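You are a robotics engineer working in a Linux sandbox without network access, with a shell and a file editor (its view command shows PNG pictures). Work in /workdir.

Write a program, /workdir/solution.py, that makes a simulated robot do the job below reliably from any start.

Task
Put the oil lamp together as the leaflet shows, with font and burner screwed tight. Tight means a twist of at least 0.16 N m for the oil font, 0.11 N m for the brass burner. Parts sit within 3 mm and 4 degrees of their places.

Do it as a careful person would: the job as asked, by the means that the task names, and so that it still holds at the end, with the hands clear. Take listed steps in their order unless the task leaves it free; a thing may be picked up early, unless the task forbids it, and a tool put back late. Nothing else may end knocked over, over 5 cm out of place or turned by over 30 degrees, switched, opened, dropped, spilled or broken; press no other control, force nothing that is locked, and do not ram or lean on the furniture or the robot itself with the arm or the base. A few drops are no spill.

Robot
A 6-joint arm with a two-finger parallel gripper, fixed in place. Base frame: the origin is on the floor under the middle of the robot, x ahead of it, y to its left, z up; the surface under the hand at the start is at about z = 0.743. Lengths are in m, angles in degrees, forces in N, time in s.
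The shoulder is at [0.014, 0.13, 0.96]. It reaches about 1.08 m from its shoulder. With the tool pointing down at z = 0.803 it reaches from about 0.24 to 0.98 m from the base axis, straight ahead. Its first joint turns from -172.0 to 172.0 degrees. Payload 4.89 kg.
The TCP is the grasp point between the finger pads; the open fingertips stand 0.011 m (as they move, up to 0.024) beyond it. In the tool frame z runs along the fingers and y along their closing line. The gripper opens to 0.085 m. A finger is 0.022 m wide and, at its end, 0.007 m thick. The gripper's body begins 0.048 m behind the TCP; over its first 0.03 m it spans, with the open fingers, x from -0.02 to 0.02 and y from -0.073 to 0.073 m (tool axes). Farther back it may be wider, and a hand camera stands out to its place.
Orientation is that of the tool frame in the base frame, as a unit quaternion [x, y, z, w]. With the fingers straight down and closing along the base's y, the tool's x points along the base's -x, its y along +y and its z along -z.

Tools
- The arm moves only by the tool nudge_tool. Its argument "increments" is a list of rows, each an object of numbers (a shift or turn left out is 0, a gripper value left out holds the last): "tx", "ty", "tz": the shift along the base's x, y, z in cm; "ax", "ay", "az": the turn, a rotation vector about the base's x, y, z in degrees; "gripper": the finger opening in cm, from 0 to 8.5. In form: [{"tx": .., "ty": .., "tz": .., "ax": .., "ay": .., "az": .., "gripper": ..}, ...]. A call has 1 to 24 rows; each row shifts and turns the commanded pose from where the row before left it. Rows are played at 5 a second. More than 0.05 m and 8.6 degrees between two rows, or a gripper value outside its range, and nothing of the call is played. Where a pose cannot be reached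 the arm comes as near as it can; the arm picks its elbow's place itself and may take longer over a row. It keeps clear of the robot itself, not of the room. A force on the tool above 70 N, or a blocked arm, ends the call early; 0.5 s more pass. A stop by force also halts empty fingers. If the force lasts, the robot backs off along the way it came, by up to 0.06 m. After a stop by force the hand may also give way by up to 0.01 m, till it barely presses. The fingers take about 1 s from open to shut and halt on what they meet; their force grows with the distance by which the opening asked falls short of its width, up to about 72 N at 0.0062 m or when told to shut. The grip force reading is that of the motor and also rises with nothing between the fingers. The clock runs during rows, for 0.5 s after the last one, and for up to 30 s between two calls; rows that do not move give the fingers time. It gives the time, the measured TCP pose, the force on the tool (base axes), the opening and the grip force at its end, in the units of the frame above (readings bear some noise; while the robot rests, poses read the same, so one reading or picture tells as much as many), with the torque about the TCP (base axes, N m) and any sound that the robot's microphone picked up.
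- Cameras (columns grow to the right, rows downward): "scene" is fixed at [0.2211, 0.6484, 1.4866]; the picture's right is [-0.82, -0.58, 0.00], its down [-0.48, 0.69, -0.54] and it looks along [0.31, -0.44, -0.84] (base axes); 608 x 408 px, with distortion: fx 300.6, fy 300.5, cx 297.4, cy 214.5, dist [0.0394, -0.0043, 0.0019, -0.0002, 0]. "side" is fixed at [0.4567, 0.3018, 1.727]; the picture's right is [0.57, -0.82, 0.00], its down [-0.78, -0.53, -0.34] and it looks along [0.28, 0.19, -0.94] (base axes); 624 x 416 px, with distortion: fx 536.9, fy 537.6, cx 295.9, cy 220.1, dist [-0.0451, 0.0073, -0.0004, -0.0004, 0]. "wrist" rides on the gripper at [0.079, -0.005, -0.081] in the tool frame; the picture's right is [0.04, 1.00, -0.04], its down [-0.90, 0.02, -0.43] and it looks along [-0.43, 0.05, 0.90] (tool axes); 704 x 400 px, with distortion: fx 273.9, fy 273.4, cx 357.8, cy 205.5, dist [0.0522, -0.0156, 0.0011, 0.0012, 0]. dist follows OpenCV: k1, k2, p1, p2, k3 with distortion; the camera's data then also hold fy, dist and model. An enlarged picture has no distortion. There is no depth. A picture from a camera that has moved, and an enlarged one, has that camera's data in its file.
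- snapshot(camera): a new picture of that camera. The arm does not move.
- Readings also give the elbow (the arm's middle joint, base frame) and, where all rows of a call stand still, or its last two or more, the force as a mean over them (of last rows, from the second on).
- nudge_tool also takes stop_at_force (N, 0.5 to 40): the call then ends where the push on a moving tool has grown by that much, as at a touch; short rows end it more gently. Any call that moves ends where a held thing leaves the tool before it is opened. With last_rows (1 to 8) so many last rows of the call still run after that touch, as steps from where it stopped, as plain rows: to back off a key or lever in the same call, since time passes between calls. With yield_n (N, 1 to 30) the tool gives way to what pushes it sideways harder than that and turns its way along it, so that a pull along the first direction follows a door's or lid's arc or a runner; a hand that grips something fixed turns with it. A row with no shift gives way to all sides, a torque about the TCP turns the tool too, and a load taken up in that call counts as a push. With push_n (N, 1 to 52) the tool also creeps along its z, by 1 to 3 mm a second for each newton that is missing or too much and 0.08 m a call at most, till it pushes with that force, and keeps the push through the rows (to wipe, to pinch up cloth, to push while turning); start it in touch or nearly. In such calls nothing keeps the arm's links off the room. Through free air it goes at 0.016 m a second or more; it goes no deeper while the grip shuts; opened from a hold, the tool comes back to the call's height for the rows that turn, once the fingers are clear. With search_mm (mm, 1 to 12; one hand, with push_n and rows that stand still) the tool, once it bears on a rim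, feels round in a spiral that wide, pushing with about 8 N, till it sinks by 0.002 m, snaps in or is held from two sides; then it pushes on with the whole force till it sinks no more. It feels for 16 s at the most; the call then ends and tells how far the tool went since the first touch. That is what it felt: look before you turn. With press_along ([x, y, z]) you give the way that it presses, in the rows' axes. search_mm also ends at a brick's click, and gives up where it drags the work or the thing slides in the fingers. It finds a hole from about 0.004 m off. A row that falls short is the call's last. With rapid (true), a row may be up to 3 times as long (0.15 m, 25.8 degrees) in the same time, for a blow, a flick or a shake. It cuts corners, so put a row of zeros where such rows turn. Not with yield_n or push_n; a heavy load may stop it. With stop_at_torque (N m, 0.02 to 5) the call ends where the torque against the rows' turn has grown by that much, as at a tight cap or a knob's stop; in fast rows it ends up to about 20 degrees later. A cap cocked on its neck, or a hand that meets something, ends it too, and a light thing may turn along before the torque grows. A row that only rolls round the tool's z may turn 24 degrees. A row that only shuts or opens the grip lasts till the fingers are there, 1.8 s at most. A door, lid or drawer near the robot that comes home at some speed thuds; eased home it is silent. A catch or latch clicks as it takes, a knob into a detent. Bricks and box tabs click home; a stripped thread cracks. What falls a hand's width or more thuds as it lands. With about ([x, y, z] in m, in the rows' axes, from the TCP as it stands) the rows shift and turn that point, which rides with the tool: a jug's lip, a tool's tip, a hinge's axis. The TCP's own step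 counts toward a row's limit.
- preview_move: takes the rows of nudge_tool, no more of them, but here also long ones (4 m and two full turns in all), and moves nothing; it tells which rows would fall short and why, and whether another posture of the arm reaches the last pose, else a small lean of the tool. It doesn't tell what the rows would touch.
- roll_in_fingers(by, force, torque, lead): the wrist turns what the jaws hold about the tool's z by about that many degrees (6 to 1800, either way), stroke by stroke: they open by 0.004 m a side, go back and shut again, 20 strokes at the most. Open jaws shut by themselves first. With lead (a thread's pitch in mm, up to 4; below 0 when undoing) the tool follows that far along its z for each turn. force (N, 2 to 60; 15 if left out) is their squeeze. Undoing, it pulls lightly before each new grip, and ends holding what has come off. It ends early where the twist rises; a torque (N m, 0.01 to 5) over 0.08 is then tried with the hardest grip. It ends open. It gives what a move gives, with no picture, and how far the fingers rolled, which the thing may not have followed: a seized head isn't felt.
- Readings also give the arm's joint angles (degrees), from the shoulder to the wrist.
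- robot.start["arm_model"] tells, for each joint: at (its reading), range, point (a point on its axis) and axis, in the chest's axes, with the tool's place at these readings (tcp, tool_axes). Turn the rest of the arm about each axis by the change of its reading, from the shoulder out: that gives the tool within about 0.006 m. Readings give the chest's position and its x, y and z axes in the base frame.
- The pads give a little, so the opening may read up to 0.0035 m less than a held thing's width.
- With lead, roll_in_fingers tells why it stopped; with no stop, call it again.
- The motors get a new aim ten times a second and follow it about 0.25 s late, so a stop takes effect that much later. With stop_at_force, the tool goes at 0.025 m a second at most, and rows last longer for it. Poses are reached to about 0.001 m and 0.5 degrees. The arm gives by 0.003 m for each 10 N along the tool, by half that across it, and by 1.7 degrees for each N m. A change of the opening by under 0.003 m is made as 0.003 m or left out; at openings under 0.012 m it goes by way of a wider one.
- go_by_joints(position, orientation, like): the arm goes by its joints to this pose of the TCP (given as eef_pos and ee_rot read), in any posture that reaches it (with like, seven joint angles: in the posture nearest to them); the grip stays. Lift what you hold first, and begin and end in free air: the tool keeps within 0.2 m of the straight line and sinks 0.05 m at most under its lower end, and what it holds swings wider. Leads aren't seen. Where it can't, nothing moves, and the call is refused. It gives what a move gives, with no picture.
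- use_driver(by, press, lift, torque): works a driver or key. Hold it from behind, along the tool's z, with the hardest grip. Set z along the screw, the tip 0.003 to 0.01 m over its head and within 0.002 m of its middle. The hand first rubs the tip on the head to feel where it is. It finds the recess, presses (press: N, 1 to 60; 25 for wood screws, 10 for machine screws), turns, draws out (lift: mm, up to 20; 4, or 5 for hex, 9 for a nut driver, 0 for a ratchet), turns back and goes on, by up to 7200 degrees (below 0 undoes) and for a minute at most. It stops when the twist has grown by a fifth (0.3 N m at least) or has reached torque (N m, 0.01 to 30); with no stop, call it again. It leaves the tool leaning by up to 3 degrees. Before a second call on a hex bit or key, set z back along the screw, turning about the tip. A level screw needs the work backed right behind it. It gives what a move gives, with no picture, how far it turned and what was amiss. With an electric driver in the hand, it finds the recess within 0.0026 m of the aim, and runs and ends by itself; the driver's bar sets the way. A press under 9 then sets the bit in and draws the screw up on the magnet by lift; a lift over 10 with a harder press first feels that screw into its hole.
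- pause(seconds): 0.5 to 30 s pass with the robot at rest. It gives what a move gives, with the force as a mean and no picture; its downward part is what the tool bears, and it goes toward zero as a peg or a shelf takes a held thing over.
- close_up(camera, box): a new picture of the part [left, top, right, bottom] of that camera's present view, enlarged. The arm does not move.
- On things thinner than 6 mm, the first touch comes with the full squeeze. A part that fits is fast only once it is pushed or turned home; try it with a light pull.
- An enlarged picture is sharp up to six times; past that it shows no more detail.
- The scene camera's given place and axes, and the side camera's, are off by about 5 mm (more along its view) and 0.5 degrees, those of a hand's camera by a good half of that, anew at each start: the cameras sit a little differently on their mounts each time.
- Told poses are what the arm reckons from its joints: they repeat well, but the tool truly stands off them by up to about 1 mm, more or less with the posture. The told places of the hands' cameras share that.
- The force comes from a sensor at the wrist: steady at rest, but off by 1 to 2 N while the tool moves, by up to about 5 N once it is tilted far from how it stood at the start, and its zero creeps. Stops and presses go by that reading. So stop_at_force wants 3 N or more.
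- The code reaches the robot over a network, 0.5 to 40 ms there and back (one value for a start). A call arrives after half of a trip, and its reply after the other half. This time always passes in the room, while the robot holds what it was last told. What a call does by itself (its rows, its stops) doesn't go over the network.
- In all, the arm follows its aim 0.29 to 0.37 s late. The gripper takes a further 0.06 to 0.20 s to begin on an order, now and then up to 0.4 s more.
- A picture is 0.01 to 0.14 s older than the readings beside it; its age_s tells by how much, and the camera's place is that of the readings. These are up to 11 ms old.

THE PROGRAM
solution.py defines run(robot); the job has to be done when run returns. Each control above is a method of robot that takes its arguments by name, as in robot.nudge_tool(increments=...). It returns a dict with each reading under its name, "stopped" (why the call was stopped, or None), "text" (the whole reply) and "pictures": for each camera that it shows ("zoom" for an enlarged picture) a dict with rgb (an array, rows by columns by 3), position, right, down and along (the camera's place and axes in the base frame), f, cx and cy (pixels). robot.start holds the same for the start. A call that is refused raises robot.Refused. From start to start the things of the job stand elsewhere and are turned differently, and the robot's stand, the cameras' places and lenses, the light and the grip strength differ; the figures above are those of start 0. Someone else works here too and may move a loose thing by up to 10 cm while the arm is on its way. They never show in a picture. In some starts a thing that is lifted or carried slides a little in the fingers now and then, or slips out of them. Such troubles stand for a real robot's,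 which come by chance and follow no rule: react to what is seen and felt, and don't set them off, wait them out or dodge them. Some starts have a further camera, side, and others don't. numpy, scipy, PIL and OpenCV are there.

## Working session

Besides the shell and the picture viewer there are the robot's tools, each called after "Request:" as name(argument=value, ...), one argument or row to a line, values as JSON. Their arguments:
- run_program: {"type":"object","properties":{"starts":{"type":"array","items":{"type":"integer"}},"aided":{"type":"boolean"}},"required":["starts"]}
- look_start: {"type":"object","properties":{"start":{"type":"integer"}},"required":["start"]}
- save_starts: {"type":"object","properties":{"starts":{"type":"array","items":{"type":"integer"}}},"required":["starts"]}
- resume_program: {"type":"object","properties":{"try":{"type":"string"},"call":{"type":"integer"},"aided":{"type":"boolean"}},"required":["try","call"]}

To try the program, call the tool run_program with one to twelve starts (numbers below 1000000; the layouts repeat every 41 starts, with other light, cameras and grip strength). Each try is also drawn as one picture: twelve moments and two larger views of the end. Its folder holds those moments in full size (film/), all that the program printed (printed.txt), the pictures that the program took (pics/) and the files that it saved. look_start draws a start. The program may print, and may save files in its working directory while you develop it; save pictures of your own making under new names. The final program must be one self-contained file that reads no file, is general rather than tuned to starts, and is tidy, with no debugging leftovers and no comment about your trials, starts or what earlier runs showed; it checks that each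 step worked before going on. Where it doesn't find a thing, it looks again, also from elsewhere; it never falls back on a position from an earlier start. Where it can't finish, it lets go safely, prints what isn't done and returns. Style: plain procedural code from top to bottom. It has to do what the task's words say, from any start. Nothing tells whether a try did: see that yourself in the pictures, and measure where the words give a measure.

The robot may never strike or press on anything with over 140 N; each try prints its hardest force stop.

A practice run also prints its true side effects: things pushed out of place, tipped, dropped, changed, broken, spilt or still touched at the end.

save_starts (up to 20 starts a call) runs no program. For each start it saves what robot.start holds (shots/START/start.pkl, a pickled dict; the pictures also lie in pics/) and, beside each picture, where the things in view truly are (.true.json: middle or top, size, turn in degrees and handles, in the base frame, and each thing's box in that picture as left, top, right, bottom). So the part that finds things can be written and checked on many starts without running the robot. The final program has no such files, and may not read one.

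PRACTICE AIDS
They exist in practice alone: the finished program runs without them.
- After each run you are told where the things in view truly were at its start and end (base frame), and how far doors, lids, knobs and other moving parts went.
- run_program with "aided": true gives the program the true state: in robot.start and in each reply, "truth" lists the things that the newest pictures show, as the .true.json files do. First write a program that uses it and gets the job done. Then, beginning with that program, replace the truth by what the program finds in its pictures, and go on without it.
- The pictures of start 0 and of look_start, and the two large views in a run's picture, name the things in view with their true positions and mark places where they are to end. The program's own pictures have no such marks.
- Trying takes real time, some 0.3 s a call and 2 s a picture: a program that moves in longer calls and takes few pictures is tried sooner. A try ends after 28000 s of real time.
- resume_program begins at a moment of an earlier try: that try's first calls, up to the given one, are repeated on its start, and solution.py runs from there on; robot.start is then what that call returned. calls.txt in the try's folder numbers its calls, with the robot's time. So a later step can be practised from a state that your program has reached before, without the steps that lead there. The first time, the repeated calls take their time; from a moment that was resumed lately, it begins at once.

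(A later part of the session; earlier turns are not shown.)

```bash
cd /workdir && ls && wc -l src/*.py && cat src/a_head.py src/b_geom.py src/c_arm.py
```

```text
dev
dump.py
mont.py
pics
runs
shots
solution.py
src
src_bak016
start0
   75 src/a_head.py
  194 src/b_geom.py
   81 src/c_arm.py
   74 src/d_cam.py
  112 src/e_fit.py
  212 src/f_find.py
   99 src/g_move.py
  124 src/h_look.py
   98 src/i_plan.py
  228 src/j_work.py
 1297 total
"""Put the oil lamp together: foot, font, burner, flame dome, chimney, shade.

Every part is a solid of revolution. Its pose is found by laying its outline over the edges in
pictures from the wrist camera. Grasps and paths are checked against the same shapes.
Poses are 4 x 4 matrices in the base frame, in metres; a part's origin is the middle of its underside.
"""
import contextlib
import itertools
from functools import lru_cache

import cv2
import numpy as np
from scipy.spatial.transform import Rotation

MM = 0.001
UP = np.array([0.0, 0.0, 1.0])
TOLD_TABLE_HEIGHT = 0.743
BOARD_THICKNESS = 0.008
BOARD_RIM = 0.006
FELT_SIZE = np.array([0.488, 0.248])
LEAFLET_WIDTH = 0.44
LEAFLET_HEIGHT = 0.28
OVER_LOOSE_PARTS = 0.14
HALF_PAD = 0.011
STAND_OFF = 0.045
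LIFT = 0.035
RELEASE = 0.009
SHORTFALL = 0.002
ARM_RADIUS = 0.05
ROLL_LIMIT = 168

# Half sections (radius, height) in mm at full size: out along the underside, up the outside, down the inside.
SECTIONS = {
    "foot": [(0, 0), (57.9, 0), (57.9, 8.2), (56, 10), (50, 10), (48.5, 15.2), (45, 17), (30, 20), (18, 26),
             (20.1, 29), (16.3, 32.2), (18.1, 37), (4.6, 37), (4.6, 48.8), (0, 48.8)],
    "font": [(0, 12), (5, 12), (5, 0), (18, 0), (18, 12), (31, 18), (40.2, 27.4), (43, 36), (40.4, 45.2), (31, 51.3),
             (18.9, 55), (18.9, 66.6), (13, 66.6), (13, 51.4), (38, 36), (16, 15), (0, 15)],
    "burner": [(0, 0), (5, 0), (5, 22), (10.5, 22), (12.3, 24), (12.3, 30.2), (18, 30.2), (18, 34), (23, 42.5),
               (33.2, 42.5), (33.2, 45.6), (27.5, 45.6), (27.5, 49.5), (23.9, 49.5), (23.9, 61.4), (22.9, 61.4),
               (22.9, 45.6), (12.8, 45.6), (12.8, 50.4), (0, 53)],
    "dome": [(13.8, 0), (16.5, 0), (16.5, 12.5), (14.7, 19), (10.6, 23.5), (8.7, 23.5), (12.1, 18.7), (13.8, 12)],
    "chimney": [(19.1, 0), (21.6, 0), (21.6, 17), (24.7, 29), (26, 40), (24.8, 52.4), (20.1, 70.5), (18.2, 90),
                (18.1, 126), (15.5, 126), (15.8, 90), (17.7, 70.5), (22.2, 52), (23.7, 40), (22.1, 28.5), (19.1, 16.5)],
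    "shade": [(28.5, 0), (31.7, 0), (31.7, 8.6), (40, 15.9), (46.1, 29.7), (46.4, 40.7), (44.8, 51.8), (43.3, 61.4),
              (45.9, 70.2), (51.3, 76.6), (48, 76.6), (42.6, 69.7), (40.1, 61), (41.5, 52), (43.2, 40.7),
              (42.9, 30), (36.8, 16), (28.5, 8.2)],
    "knob": [(18, 31), (39.5, 31), (39.5, 41.5), (18, 41.5)],
    "cup": [(12.7, 0), (21.2, 0), (21.2, 33), (12.7, 33)],
    "post": [(0, 0), (17, 0), (17, 4), (8.6, 16.3), (0, 16.3)],
    "pin": [(0, 0), (5, 0), (5, 10), (0, 10)],
}
RESTS = {"cup": (-60, -136, 0), "post": (70, -131, 0), "pin": (-60, 150, 0)}
FINE_REACHES = (6, 4, 2.5, 1.5, 1.5, 1, 1, 0.7, 0.7)
ORDER = ["foot", "font", "burner", "dome", "chimney", "shade"]
# How far a loose part may lean, with the ways that it lies most safely first.
RESTING_TILTS = {"foot": [0], "shade": [0, 180, 83, 50], "font": [0, 51, 132, 180], "burner": [55, 120, 180, 37, 0],
                 "dome": [0, 92, 180, 20], "chimney": [0, 95, 180]}
# The share of a part's outline that must lie on edges in close-ups for the part to count as found.
LEAST_SHARE = {"foot": 0.35, "font": 0.45, "burner": 0.42, "dome": 0.5, "chimney": 0.27, "shade": 0.4}
# Bands to grip a part across: radius and height of the band's edge in mm, and the side of that edge the pads are on.
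BANDS = {"foot": [(20.1, 27, 1)], "font": [(18.9, 56.5, 1), (18, 10.5, -1)], "burner": [(26.3, 51, 1), (12.3, 29, -1)],
         "dome": [(16.5, 6, 1), (16.5, 2.5, 1), (16.5, 15, -1)], "chimney": [(18.3, 96, 1), (26, 27, 1), (21.6, 16, -1)],
         "shade": [(31.7, 7.5, -1)]}
# What each part goes on, and heights over that in mm: where it sits, where it is let go and where it begins to enter.
SEATS = {"font": ("foot", 37, 40.8, 49), "burner": ("font", 36.2, 40, 67), "dome": ("burner", 45.3, 60, 63),
         "chimney": ("burner", 45.3, 45.3, 69), "shade": ("burner", 45.3, 45.3, 172)}
SCREWED = ["font", "burner"]
TIGHT_TWIST = 0.26
ATTEMPTS = 10

state = {}


class Mishap(Exception):
    """A step did not go as planned."""


# ---------------------------------------------------------------- geometry

def unit(v):
    v = np.asarray(v, float)
    return v / (np.linalg.norm(v, axis=-1, keepdims=True) + 1e-12)


def heading(degrees):
    return np.array([np.cos(np.radians(degrees)), np.sin(np.radians(degrees)), 0.0])


def bearing(v):
    return np.degrees(np.arctan2(v[1], v[0]))


def angle(a, b):
    return np.degrees(np.arccos(np.clip(unit(a) @ unit(b), -1, 1)))


def frame(origin, z=UP, x=(0.8, 0.6, 0.01)):
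    """The pose at origin with this z axis, and its x axis as near to x as can be."""
    z = unit(z)
    x = unit(np.asarray(x) - z * (z @ np.asarray(x)))
    pose = np.eye(4)
    pose[:3] = np.column_stack([x, np.cross(z, x), z, origin])
    return pose


def motion(shift=(0, 0, 0), turn=(0, 0, 0)):
    pose = np.eye(4)
    pose[:3, :3] = cv2.Rodrigues(np.radians(np.asarray(turn, float)))[0]
    pose[:3, 3] = shift
    return pose


def shifted(pose, by):
    return motion(by) @ pose


def inverse(pose):
    return np.linalg.inv(pose)


def apply(pose, points):
    return np.asarray(points, float) @ pose[:3, :3].T + pose[:3, 3]


def on_axis(pose, height_mm):
    return pose[:3, 3] + pose[:3, 2] * height_mm * MM * state["scale"]


def tilt(pose):
    return angle(pose[:3, 2], UP)


# ---------------------------------------------------------------- shapes of the parts and of the hand

def revolve(radius, height, azimuth):
    return np.stack(np.broadcast_arrays(radius * np.cos(azimuth), radius * np.sin(azimuth), height), -1)


@lru_cache
def extent(name):
    """Height of a part's middle, and the radius of the ball round it that holds the part, in mm."""
    section = np.array(SECTIONS[name], float)
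    centre = (section[:, 1].min() + section[:, 1].max()) / 2
    return centre, np.hypot(section[:, 0], section[:, 1] - centre).max()


def middle(name, pose):
    return on_axis(pose, extent(name)[0])


def apart(name, pose, other):
    return np.linalg.norm(middle(name, pose) - middle(name, other))


def moved(name, pose, other):
    """How far the ends of a part's axis lie apart in the two poses, at the most."""
    return max(np.linalg.norm(on_axis(pose, height) - on_axis(other, height)) for height in (0, 2 * extent(name)[0]))


@lru_cache
def distance_table(name):
    """Signed distance from the section in mm, on a grid of 0.2 mm that starts 40 mm under the part."""
    solid = np.zeros((1050, 500), np.uint8)
    cv2.fillPoly(solid, [np.round((np.array(SECTIONS[name]) + [0, 40]) * 5).astype(np.int32)], 1)
    return (cv2.distanceTransform(1 - solid, cv2.DIST_L2, 5) - cv2.distanceTransform(solid, cv2.DIST_L2, 5)) / 5


def section_distance(name, points_mm):
    table = distance_table(name)
    row, column = (points_mm[..., 2] + 40) * 5, np.hypot(points_mm[..., 0], points_mm[..., 1]) * 5
    i, j = np.clip(row, 0, table.shape[0] - 1), np.minimum(column, table.shape[1] - 1)
    return table[np.rint(i).astype(int), np.rint(j).astype(int)] + np.hypot(row - i, column - j) / 5


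def to_part(pose, points):
    return (points - pose[:3, 3]) @ pose[:3, :3] / (MM * state["scale"])


def from_part(pose, points_mm):
    return apply(pose, points_mm * MM * state["scale"])


@lru_cache
def skin(name, spacing):
    """Samples of the circles at the section's corners, and of the section's sides."""
    section = np.array(SECTIONS[name], float)
    along = unit(np.roll(section, -1, 0) - section)
    circles, sides = [], []
    for i, (radius, height) in enumerate(section):
        before, after, following = along[i - 1], along[i], section[(i + 1) % len(section)]
        if radius > 0:
            azimuth = np.linspace(0, 2 * np.pi, int(2 * np.pi * radius / spacing) + 2, endpoint=False) + i
            bend = np.degrees(np.arctan2(before[0] * after[1] - before[1] * after[0], before @ after))
            circles.append(np.column_stack([revolve(radius, height, azimuth), revolve(1, 0, azimuth + np.pi / 2),
                                            revolve(before[1], -before[0], azimuth),
                                            revolve(after[1], -after[0], azimuth), np.full(len(azimuth), bend)]))
        count = int(np.linalg.norm(following - section[i]) / spacing + 0.5)
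        if abs(after[1]) > 0.05 and radius + following[0] > 0:
            sides += [[*(section[i] + (following - section[i]) * (k + 0.5) / count), *after] for k in range(count)]
    return np.vstack(circles), np.array(sides)


def part_points(name, pose):
    return from_part(pose, skin(name, 6.0)[0][:, :3])


def hidden_by(name, points_mm, eye_mm):
    """Which of the points the part hides from the eye, all in the part's frame."""
    centre, radius = extent(name)
    rays = unit(eye_mm - points_mm)
    nearest = np.sum(([0, 0, centre] - points_mm) * rays, 1)
    near = np.linalg.norm(points_mm + rays * np.maximum(nearest, 0)[:, None] - [0, 0, centre], axis=1) < radius
    steps = np.maximum(nearest[near, None] + np.arange(-radius, radius, 1.0), 1.0)
    depth = section_distance(name, points_mm[near, None] + rays[near, None] * steps[..., None])
    near[near] = (depth < -0.45).any(1)
    return near


def outline(name, pose, eye, spacing):
    """Points (mm) and tangents, in the part's frame, of the creases and contours that show from the eye."""
    circles, sides = skin(name, spacing)
    eye = to_part(pose, eye)
    sight = eye - circles[:, :3]
    first, second = np.sum(circles[:, 6:9] * sight, 1) > 0, np.sum(circles[:, 9:12] * sight, 1) > 0
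    glass = name == "chimney"
    shown = ((first != second) & ((circles[:, 12] > 0) | glass)) | ((abs(circles[:, 12]) > 42) & (first | second | glass))
    points, tangents = [circles[shown, :3]], [circles[shown, 3:6]]
    cosine = (sides[:, 0] - sides[:, 2] / sides[:, 3] * (sides[:, 1] - eye[2])) / (np.hypot(*eye[:2]) + 1e-9)
    grazed = sides[abs(cosine) < 1]
    for sign in (-1, 1):
        azimuth = np.arctan2(eye[1], eye[0]) + sign * np.arccos(cosine[abs(cosine) < 1])
        points.append(revolve(grazed[:, 0], grazed[:, 1], azimuth))
        tangents.append(revolve(grazed[:, 2], grazed[:, 3], azimuth))
    points, tangents = np.vstack(points), np.vstack(tangents)
    seen = np.full(len(points), True) if glass else ~hidden_by(name, points, eye)
    return points[seen], tangents[seen]


def fingertip(width):
    """How far the fingertips stand beyond the TCP at this opening."""
    return np.sqrt(0.0572 ** 2 - (width / 2 - 0.0055) ** 2) - 0.0326


def hand_blocks(width):
    """The hand as blocks of 2 x 2 x 2 corners in the tool frame. The first six are pads, finger backs and knuckles."""
    y, tip = width / 2 / MM, fingertip(width) / MM
    fingers = [(11, (y, y + 7, tip), (y, y + 7, tip - 38)),
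               (8, (y + 7, y + 13, tip - 7), (y + 7, y + 14, tip - 38)),
               (18, (y + 3, y + 16, tip - 39), (y + 1, y + 34, tip - 47)),
               (19, (y + 1, y + 34, tip - 47), (8, 73, -78))]
    body = [((-20, 20), (-25, 25, -48), (-42, 42, -78)),
            ((-58, 40), (-42, 42, -83), (-42, 42, -140)),
            ((62, 108), (-24, 20, -76), (-24, 20, -115))]
    blocks = [((-x, x), *[(side * a, side * b, z) for a, b, z in ends]) for x, *ends in fingers for side in (-1, 1)]
    return np.array([[[[(x, y, z) for x in xs] for y in ys] for *ys, z in ends] for xs, *ends in blocks + body]) * MM


@lru_cache
def hand_points(width_mm):
    """Points over the hand's surface, closest together on the fingers."""
    points = []
    for index, block in enumerate(hand_blocks(width_mm * MM)):
        counts = [int(np.linalg.norm(np.diff(block, axis=k), axis=-1).max() / (0.006 if index < 4 else 0.014)) + 2
                  for k in range(3)]
        grid = np.array(list(itertools.product(*[np.linspace(0, 1, n) for n in counts])))
        grid = grid[((grid == 0) | (grid == 1)).any(1)]
        weights = np.stack([1 - grid, grid], -1)
        points.append(np.einsum("ni,nj,nk,ijkc->nc", weights[:, 0], weights[:, 1], weights[:, 2], block))
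    return np.vstack(points)


# ---------------------------------------------------------------- the arm

def read_arm(start):
    """Link lengths from the arm model, and the wrist camera's told place on the hand."""
    model = start["arm_model"]
    point, axis = np.array(model["point"]), np.array(model["axis"])
    state["shoulder"] = point[0] + start["chest position"]
    state["upper"] = np.linalg.norm(np.cross(point[3] - point[1], axis[1]))
    state["fore"] = np.linalg.norm(np.cross(point[4] - point[3], axis[1]))
    state["aside"] = (point[5] - point[0]) @ axis[1]
    state["link"] = abs((point[6] - point[5]) @ axis[5])
    state["hand"] = (np.array(model["tcp"]) - point[5]) @ axis[6]
    note(start)
    state["lens"] = start["pictures"]["wrist"]
    state["mount"] = inverse(state["tool"]) @ camera_pose(state["lens"])


def wrist_axes(position, z):
    """The wrist's centre, the normal of the arm's plane and the direction of the wrist link."""
    wrist = position - z * state["hand"]
    out = wrist - state["shoulder"]
    normal = heading(bearing(out) - np.degrees(np.arcsin(min(1, state["aside"] / np.hypot(*out[:2])))) + 90)
    return wrist, normal, unit(np.cross(z, normal))


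def roll_of(tool):
    """The angle of the last joint at this tool pose."""
    link = wrist_axes(tool[:3, 3], tool[:3, 2])[2]
    return np.degrees(np.arctan2(tool[:3, 1] @ link, -tool[:3, 0] @ link))


def tool_pose(position, z, roll):
    z = unit(z)
    return frame(position, z, -wrist_axes(position, z)[2]) @ motion(turn=(0, 0, roll))


def arm_points(tool, spare):
    """Points along the wrist and forearm, or None where the pose is out of easy reach."""
    wrist, normal, link = wrist_axes(tool[:3, 3], tool[:3, 2])
    knuckle = wrist - link * state["link"]
    end = knuckle - normal * state["aside"]
    out = end - state["shoulder"]
    span, upper, fore = np.linalg.norm(out), state["upper"], state["fore"]
    if span > upper + fore - spare or out @ np.cross(normal, UP) < 0.2 or abs(tool[:3, 2] @ normal) > 0.94 - 5 * spare:
        return None
    along = (span ** 2 + upper ** 2 - fore ** 2) / (2 * span)
    elbow = state["shoulder"] + unit(out) * along + np.cross(unit(out), normal) * np.sqrt(upper ** 2 - along ** 2)
    forearm = np.linspace(end, elbow, 8)
    hand = apply(tool, [(0.09, 0, -0.1), (0, 0, -0.1), (0, 0, 0)])
    if np.linalg.norm(hand[:, None] - forearm, axis=-1).min() < 0.11 + min(2.5 * spare, 0.02):
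        return None
    return np.vstack([wrist + tool[:3, 2] * 0.06, np.linspace(wrist, knuckle, 3), (knuckle + end) / 2, forearm])


def note(reply):
    state["tool"] = np.eye(4)
    state["tool"][:3] = np.column_stack([Rotation.from_quat(reply["ee_rot"]).as_matrix(), reply["eef_pos"]])
    state["width"] = reply["width"]
    return reply


def row(start, end):
    shift = (end[:3, 3] - start[:3, 3]) * 100
    turn = Rotation.from_matrix(end[:3, :3] @ start[:3, :3].T).as_rotvec(degrees=True)
    return dict(zip(("tx", "ty", "tz", "ax", "ay", "az"), map(float, [*shift, *turn])))


def between(start, end, step=0.04, turn=7.5):
    """Tool poses from start to end on a straight line, with the last joint kept inside its range."""
    rolls = roll_of(start), roll_of(end)
    count = 1
    while True:
        poses = [tool_pose(start[:3, 3] * (1 - t) + end[:3, 3] * t, start[:3, 2] * (1 - t) + end[:3, 2] * t,
                           rolls[0] * (1 - t) + rolls[1] * t) for t in np.linspace(0, 1, count + 1)]
        rows = np.array([list(row(a, b).values()) for a, b in zip(poses, poses[1:])])
        excess = max(np.linalg.norm(rows[:, :3], axis=1).max() / 100 / step, np.linalg.norm(rows[:, 3:], axis=1).max() / turn)
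        if excess <= 1:
            return poses[1:]
        count = max(count + 1, int(count * excess))
```

```bash
cd /workdir && cat src/i_plan.py src/j_work.py
```

```text
# ---------------------------------------------------------------- choosing grasps

def holds(name):
    """Ways to hold a part, as (cost, the part's pose in the tool frame, width, opening on the way there)."""
    grasps = []
    if name == "shade":
        for flip, pitch in itertools.product((90, -90), (0, -20, 20, -40, 40)):
            pad = motion(np.array([45.9, 0, 70.5]) * MM * state["scale"], (0, 206, 0))
            grasps.append((abs(pitch) / 20 - 3, pad @ motion(turn=(0, 0, flip)) @ motion(turn=(0, pitch, 0)), 0.004))
    for (rank, (radius, edge, side)), pitch in itertools.product(enumerate(BANDS[name]), range(-180, 180, 10)):
        slant = abs(np.sin(np.radians(pitch))) + abs(np.cos(np.radians(pitch)))
        pad = motion(UP * (edge * MM * state["scale"] + side * HALF_PAD * slant), (0, 180 + pitch, 0))
        if name != "dome" or rank > 0 or abs(pitch) <= 10:
            grasps.append((rank + abs(pitch) / 50, pad, 2 * radius * MM * state["scale"]))
    found = []
    for cost, pad, width in grasps:
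        in_hand = motion((0, 0, fingertip(width) - HALF_PAD)) @ inverse(pad)
        if min(part_distance(name, in_hand, hand_points(round(width / MM) + gap)).min() for gap in (5, 16)) > 0.0003:
            found += [(cost, in_hand, width, width + 0.016), (cost + 0.5, in_hand, width, width + 0.008)]
    return found


def best_tool(name, pose, in_hand, width, opening, rise):
    """The best tool pose, with its cost, to take or leave a part at this pose and to raise it from there."""
    best = np.inf, None
    for turn in range(0, 360, 10):
        tool = pose @ motion(turn=(0, 0, turn)) @ inverse(in_hand)
        lean = angle(tool[:3, 2], -UP)
        cost = (lean / 70) ** 2 + abs(roll_of(tool)) / 400 - 0.3 * tool[:2, 2] @ unit(tool[:2, 3])
        if lean < 105 and cost < best[0] and clearance(tool, width, name) > 0.0015:
            way = [tool @ motion((0, 0, -back)) for back in np.linspace(0, STAND_OFF, 5)]
            way += [shifted(tool, UP * rise * share) for share in (0.3, 0.6, 1)]
            room = min(clearance(step, opening, name) for step in way)
            cost += max(0, 0.008 - room) / 0.008
            if room > 0.0015 and cost < best[0]:
                best = cost, tool
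    return best


def picks(name, pose):
    """All ways to take a part that lies at this pose, as (cost, tool pose, hold), best first."""
    found = []
    for cost, *hold in holds(name):
        more, tool = best_tool(name, pose, *hold, LIFT)
        if tool is not None:
            found.append((cost + more, tool, hold))
    return sorted(found, key=lambda pick: pick[0])


def best_pick(name, choices, target, rise):
    """Of these ways to take a part, the best with which it can also be set down at the target, or None."""
    best = np.inf, None
    for cost, tool, (in_hand, width, opening) in choices:
        if cost - 0.3 < best[0]:
            cost += best_tool(name, target, in_hand, width, width + RELEASE, rise)[0]
            if cost < best[0]:
                best = cost, (tool, width, opening)
    return best[1]


def board_spots(name):
    """Free places on the board for a part, the roomiest and handiest first."""
    spots = plane_grid(state["board"], (-0.12, 0.12), (-0.24, 0.24), 0.01).reshape(-1, 3)
    radius = extent(name)[1] * MM * state["scale"]
    column = spots + UP * np.arange(0.005, 0.12, 0.01)[:, None, None]
    room = np.min([part_distance(*thing, column).min(0) for thing in other_things(name)], 0) - radius
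    merit = np.minimum(room, 0.04) - 0.2 * abs(np.linalg.norm((spots - state["shoulder"])[:, :2], axis=1) - 0.62)
    return [spots[i] for i in np.argsort(-merit) if room[i] > 0.002 and off_board(spots[i]) < -0.9 * radius]


def stopovers(name):
    """Poses in which a part can be left on the board for a while, the safest first."""
    spots = board_spots(name)[:40:8]
    return [resting_pose(name, spot, lean, bearing(spot) + azimuth) for lean in RESTING_TILTS[name] for spot in spots
            for azimuth in ((135, 225, 180, 45, 315) if lean % 180 else (0,))]


def best_stopover(name, choices, target, rise):
    """Where to leave a part so that it can go on to the target, or at least lies more upright, and how to take it there."""
    more_upright = []
    for stopover in stopovers(name):
        pick = best_pick(name, choices, stopover, LIFT)
        if pick and best_pick(name, picks(name, stopover), target, rise):
            return stopover, pick
        if pick and tilt(stopover) < tilt(state["things"][name]) - 30:
            more_upright.append((stopover, pick))
    if not more_upright:
        raise Mishap(f"the hand cannot get at the {name}")
    return more_upright[0]


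def good_lamp_site(foot):
    """Whether the foot stands level where the hand can turn freely over it, with room for the font."""
    tools = [tool_pose(on_axis(foot, height), -UP, roll) for height in (118, 150, 215) for roll in range(-160, 161, 80)]
    return (tilt(foot) < 1.5 and all(clearance(tool, 0.055, "foot", 0.02) > 0.005 for tool in tools)
            and free_space(part_points("font", frame(on_axis(foot, SEATS["font"][1]))), "foot").min() > 0.005)


# ---------------------------------------------------------------- handling parts

def take(name, tool, width, opening):
    """Pick a part up with the tool at this pose, if a last look shows that it has stayed where it was."""
    grip(opening)
    travel(tool @ motion((0, 0, -STAND_OFF)))
    pose = glance(name, state["things"][name])
    if pose is None or apart(name, pose, state["things"][name]) > 0.003:
        raise Mishap(f"the {name} is not where it was")
    if slide(tool, 0.005, stop_at_force=8):
        raise Mishap(f"the hand touched something on its way to the {name}")
    settle(tool)
    grip(0)
    if not max(width - 0.006, 0.0015) < state["width"] < width + 0.004:
        raise Mishap(f"the fingers did not close on the {name} as planned")
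    state["held"] = {name: inverse(state["tool"]) @ state["things"].pop(name)}
    slide(shifted(state["tool"], UP * LIFT), 0.008)


def check_hold(name):
    """Measure how the part lies in the fingers now."""
    pose = glance(name, state["tool"] @ state["held"][name])
    if pose is None:
        raise Mishap(f"the {name} has shifted in the fingers")
    state["held"][name] = inverse(state["tool"]) @ pose


def holding_at(name, target):
    """The tool pose, nearest to the present one, at which the held part is at the target."""
    now = state["tool"] @ state["held"][name]
    return frame(target[:3, 3], target[:3, 2], now[:3, 0]) @ inverse(state["held"][name])


def let_go(name):
    """Open the fingers a little and draw them back."""
    state["things"][name] = state["tool"] @ state["held"].pop(name)
    grip(state["width"] + RELEASE)
    slide(state["tool"] @ motion((0, 0, -STAND_OFF)), 0.008)


def set_down(name, target, rise, slack):
    """Bring the held part over the target by rise, lower it till it touches down within slack of there, and let go."""
    def miss():
        return (state["tool"] @ state["held"][name] - target)[:3, 3]

    check_hold(name)
    tool = best_tool(name, target, state["held"][name], state["width"], state["width"] + RELEASE, rise)[1]
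    if tool is None:
        raise Mishap(f"the {name} cannot be set down as it is held")
    travel(shifted(tool, UP * rise))
    for _ in range(3):
        check_hold(name)
        settle(holding_at(name, shifted(target, UP * miss()[2])))
        if not slide(holding_at(name, shifted(target, UP * min(miss()[2], 0.012))), 0.005, 0, stop_at_force=5):
            slide(holding_at(name, shifted(target, -UP * 0.01)), 0.001, 0, stop_at_force=5)
        if miss()[2] > slack:
            check_hold(name)
        log("down", name, _, "%.4f" % miss()[2], miss()[:2])
        if miss()[2] > slack and np.hypot(*miss()[:2]) < 0.002:
            nudge([{}] * 5, push_n=6, search_mm=3, press_along=[0, 0, -1])
        if miss()[2] <= slack:
            if name == "dome":
                slide(shifted(state["tool"], UP * 0.001))
            return let_go(name)
        slide(shifted(state["tool"], UP * 0.005))
    raise Mishap(f"the {name} does not go down to its place")


def move_part(name, target, rise):
    """Take a part to the target. Where no one grasp does that, set it down handier first and take it anew."""
    for _ in range(4):
        choices = picks(name, state["things"][name])
        pick = best_pick(name, choices, target, rise)
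        log("plan", name, len(choices), pick and ("pitch %.0f lean %.0f roll %.0f" % (angle(pick[0][:3, 2], -state["things"][name][:3, 2]), angle(pick[0][:3, 2], -UP), roll_of(pick[0])), pick[1:]), keep("plan", []))
        if pick:
            take(name, *pick)
            return set_down(name, target, rise, SHORTFALL)
        stopover, pick = best_stopover(name, choices, target, rise)
        log("stage", name, round(tilt(stopover)), middle(name, stopover), round(bearing(stopover[:3, 2])))
        take(name, *pick)
        set_down(name, stopover, LIFT, 4 * SHORTFALL)
        if not locate(name):
            raise Mishap(f"the {name} did not stay where it was set down")
    raise Mishap(f"no grasp takes the {name} to its place")


def screw_tight(name):
    """Turn a part that sits on its thread, stroke by stroke, till the wrist feels the twist that makes it tight."""
    radius, edge, _ = BANDS[name][0]
    width = 2 * radius * MM * state["scale"]
    start = tool_pose(on_axis(state["things"][name], edge + 0.5) + UP * fingertip(width), -UP, -160)
    grip(width + 0.014)
    travel(shifted(start, UP * STAND_OFF))
    if slide(start, 0.005, stop_at_force=8):
        raise Mishap(f"the hand touched something on its way to the {name}")
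    snug = tight = False
    for _ in range(8):
        grip(0)
        if snug:
            tight = any(nudge([{"az": -1.5}] * 3 + [{}] * 2, push_n=push)["wrist_torque"][2] > TIGHT_TWIST for push in range(6, 22))
        snug = not tight and nudge([{"az": -12.5}] * 24, push_n=4, stop_at_torque=0.1)["stopped"]
        grip(width + 0.014)
        if tight:
            return slide(shifted(state["tool"], UP * STAND_OFF))
        nudge([{"tz": 0.3}] + [{"az": (roll_of(state["tool"]) + 160) / 16}] * 16 + [{}])
        settle(start)
    raise Mishap(f"the {name} does not come tight")


# ---------------------------------------------------------------- the job

def over_seat(name):
    """How far a part is over its seat, in mm; infinite if it is aside of it or crooked."""
    base, seat = SEATS[name][:2]
    pose, under = state["things"][name], state["things"][base]
    *aside, height = to_part(frame(under[:3, 3]), middle(name, pose)) - UP * extent(name)[0]
    log("over seat", name, np.round(aside, 1), "%.1f %.1f" % (height - seat, tilt(pose)))
    return abs(height - seat) if np.hypot(*aside) < 2.8 and tilt(pose) < 3.5 else np.inf


def site_foot():
    """Leave the foot where it is if the lamp can be built there, else set it at the nearest place where it can."""
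    foot = state["things"]["foot"]
    if not good_lamp_site(foot):
        spots = sorted(board_spots("foot"), key=lambda spot: np.linalg.norm(spot - foot[:3, 3]))
        site = next((frame(spot) for spot in spots if good_lamp_site(frame(spot + heading(bearing(spot)) * 0.005))), None)
        if site is None:
            raise Mishap("there is no free place to build the lamp")
        move_part("foot", site, LIFT)
        if not (locate("foot") and good_lamp_site(state["things"]["foot"])):
            raise Mishap("the foot does not stand well")


def add_part(name):
    """Put a part on the lamp, screw it tight if it has a thread, and check that it sits right."""
    base, seat, release, entry = SEATS[name]
    things, size = state["things"], MM * state["scale"]
    if over_seat(name) > (6 if name in SCREWED else 1.8):
        move_part(name, frame(things[base][:3, 3] + UP * release * size), (entry - release) * size + 0.014)
        if name == "dome":
            things[name] = frame(things[base][:3, 3] + UP * seat * size)
        if not locate(name) or over_seat(name) > 6:
            raise Mishap(f"the {name} did not stay on the {base}")
    if name in SCREWED:
        screw_tight(name)
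        before = things[name]
        if not locate(name):
            raise Mishap(f"the {name} is not to be seen on the {base}")
        for lower in state["done"]:
            things[lower] = shifted(things[lower], (things[name] - before)[:3, 3] * [1, 1, 0])
    if over_seat(name) > 1.8:
        raise Mishap(f"the {name} does not sit right on the {base}")


def free_hand():
    """Set down on the board whatever is still held, open the fingers and draw the hand back."""
    nudge([{}] * 5)
    for name in list(state["held"]):
        if state["width"] > 0.0015:
            set_aside(name)
        else:
            del state["held"][name]
    grip(state["width"] + RELEASE)
    if clearance(state["tool"], state["width"], spare=0) < 0.015:
        slide(within_reach(state["tool"] @ motion((0, 0, -STAND_OFF))), 0.008)


def set_aside(name):
    """Lower the held part at a free place, or else where it is, till it touches down, and let go."""
    for stopover in stopovers(name):
        over = shifted(stopover, UP * 0.005)
        tool = best_tool(name, over, state["held"][name], state["width"], state["width"] + RELEASE, LIFT)[1]
        if tool is not None and route(shifted(tool, UP * LIFT)):
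            travel(shifted(tool, UP * LIFT))
            break
    slide(shifted(state["tool"], UP * (state["board"][2, 3] - state["tool"][2, 3])), 0.003, 0, stop_at_force=5)
    let_go(name)


def take_stock():
    """After a mishap, look again at the top of the lamp and at every loose part, and forget what is gone."""
    things, done = state["things"], state["done"]
    while done and not (locate(done[-1]) and (done[-1] not in SEATS or over_seat(done[-1]) < 1.8)):
        done.pop()
    for name in ORDER[len(done):]:
        if name in things and not locate(name):
            del things[name]


def build_lamp(pictures):
    if "board" not in state:
        state["board"] = find_board(pictures)
        # Till the leaflet is seen, it counts as a wall all along the back of the board.
        state["leaflet"] = state["board"] @ motion((0.17, 0, -BOARD_THICKNESS)), 0.6
    else:
        free_hand()
        take_stock()
    if any(name not in state["things"] for name in ORDER):
        find_missing()
    for name in ORDER[len(state["done"]):]:
        if name not in state["things"]:
            raise Mishap(f"the {name} is nowhere to be seen")
        if name == "foot":
            site_foot()
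        else:
            add_part(name)
        state["done"].append(name)


def run(robot):
    state.clear()
    state.update(robot=robot, scale=1.0, mount_error=np.zeros(6), calibrated=False, things={}, held={}, done=[],
                 surveys=0)
    read_arm(robot.start)
    for _ in range(ATTEMPTS):
        try:
            build_lamp(robot.start["pictures"])
            print("The lamp is put together.")
            return
        except (Mishap, robot.Refused) as mishap:
            print(f"Stopped, since {mishap}")
            log("MISHAP", mishap, keep("mishap", []))
    with contextlib.suppress(Mishap, robot.Refused):
        if "board" in state:
            free_hand()
    print("Not done:", ", ".join(ORDER[len(state["done"]):]))
```

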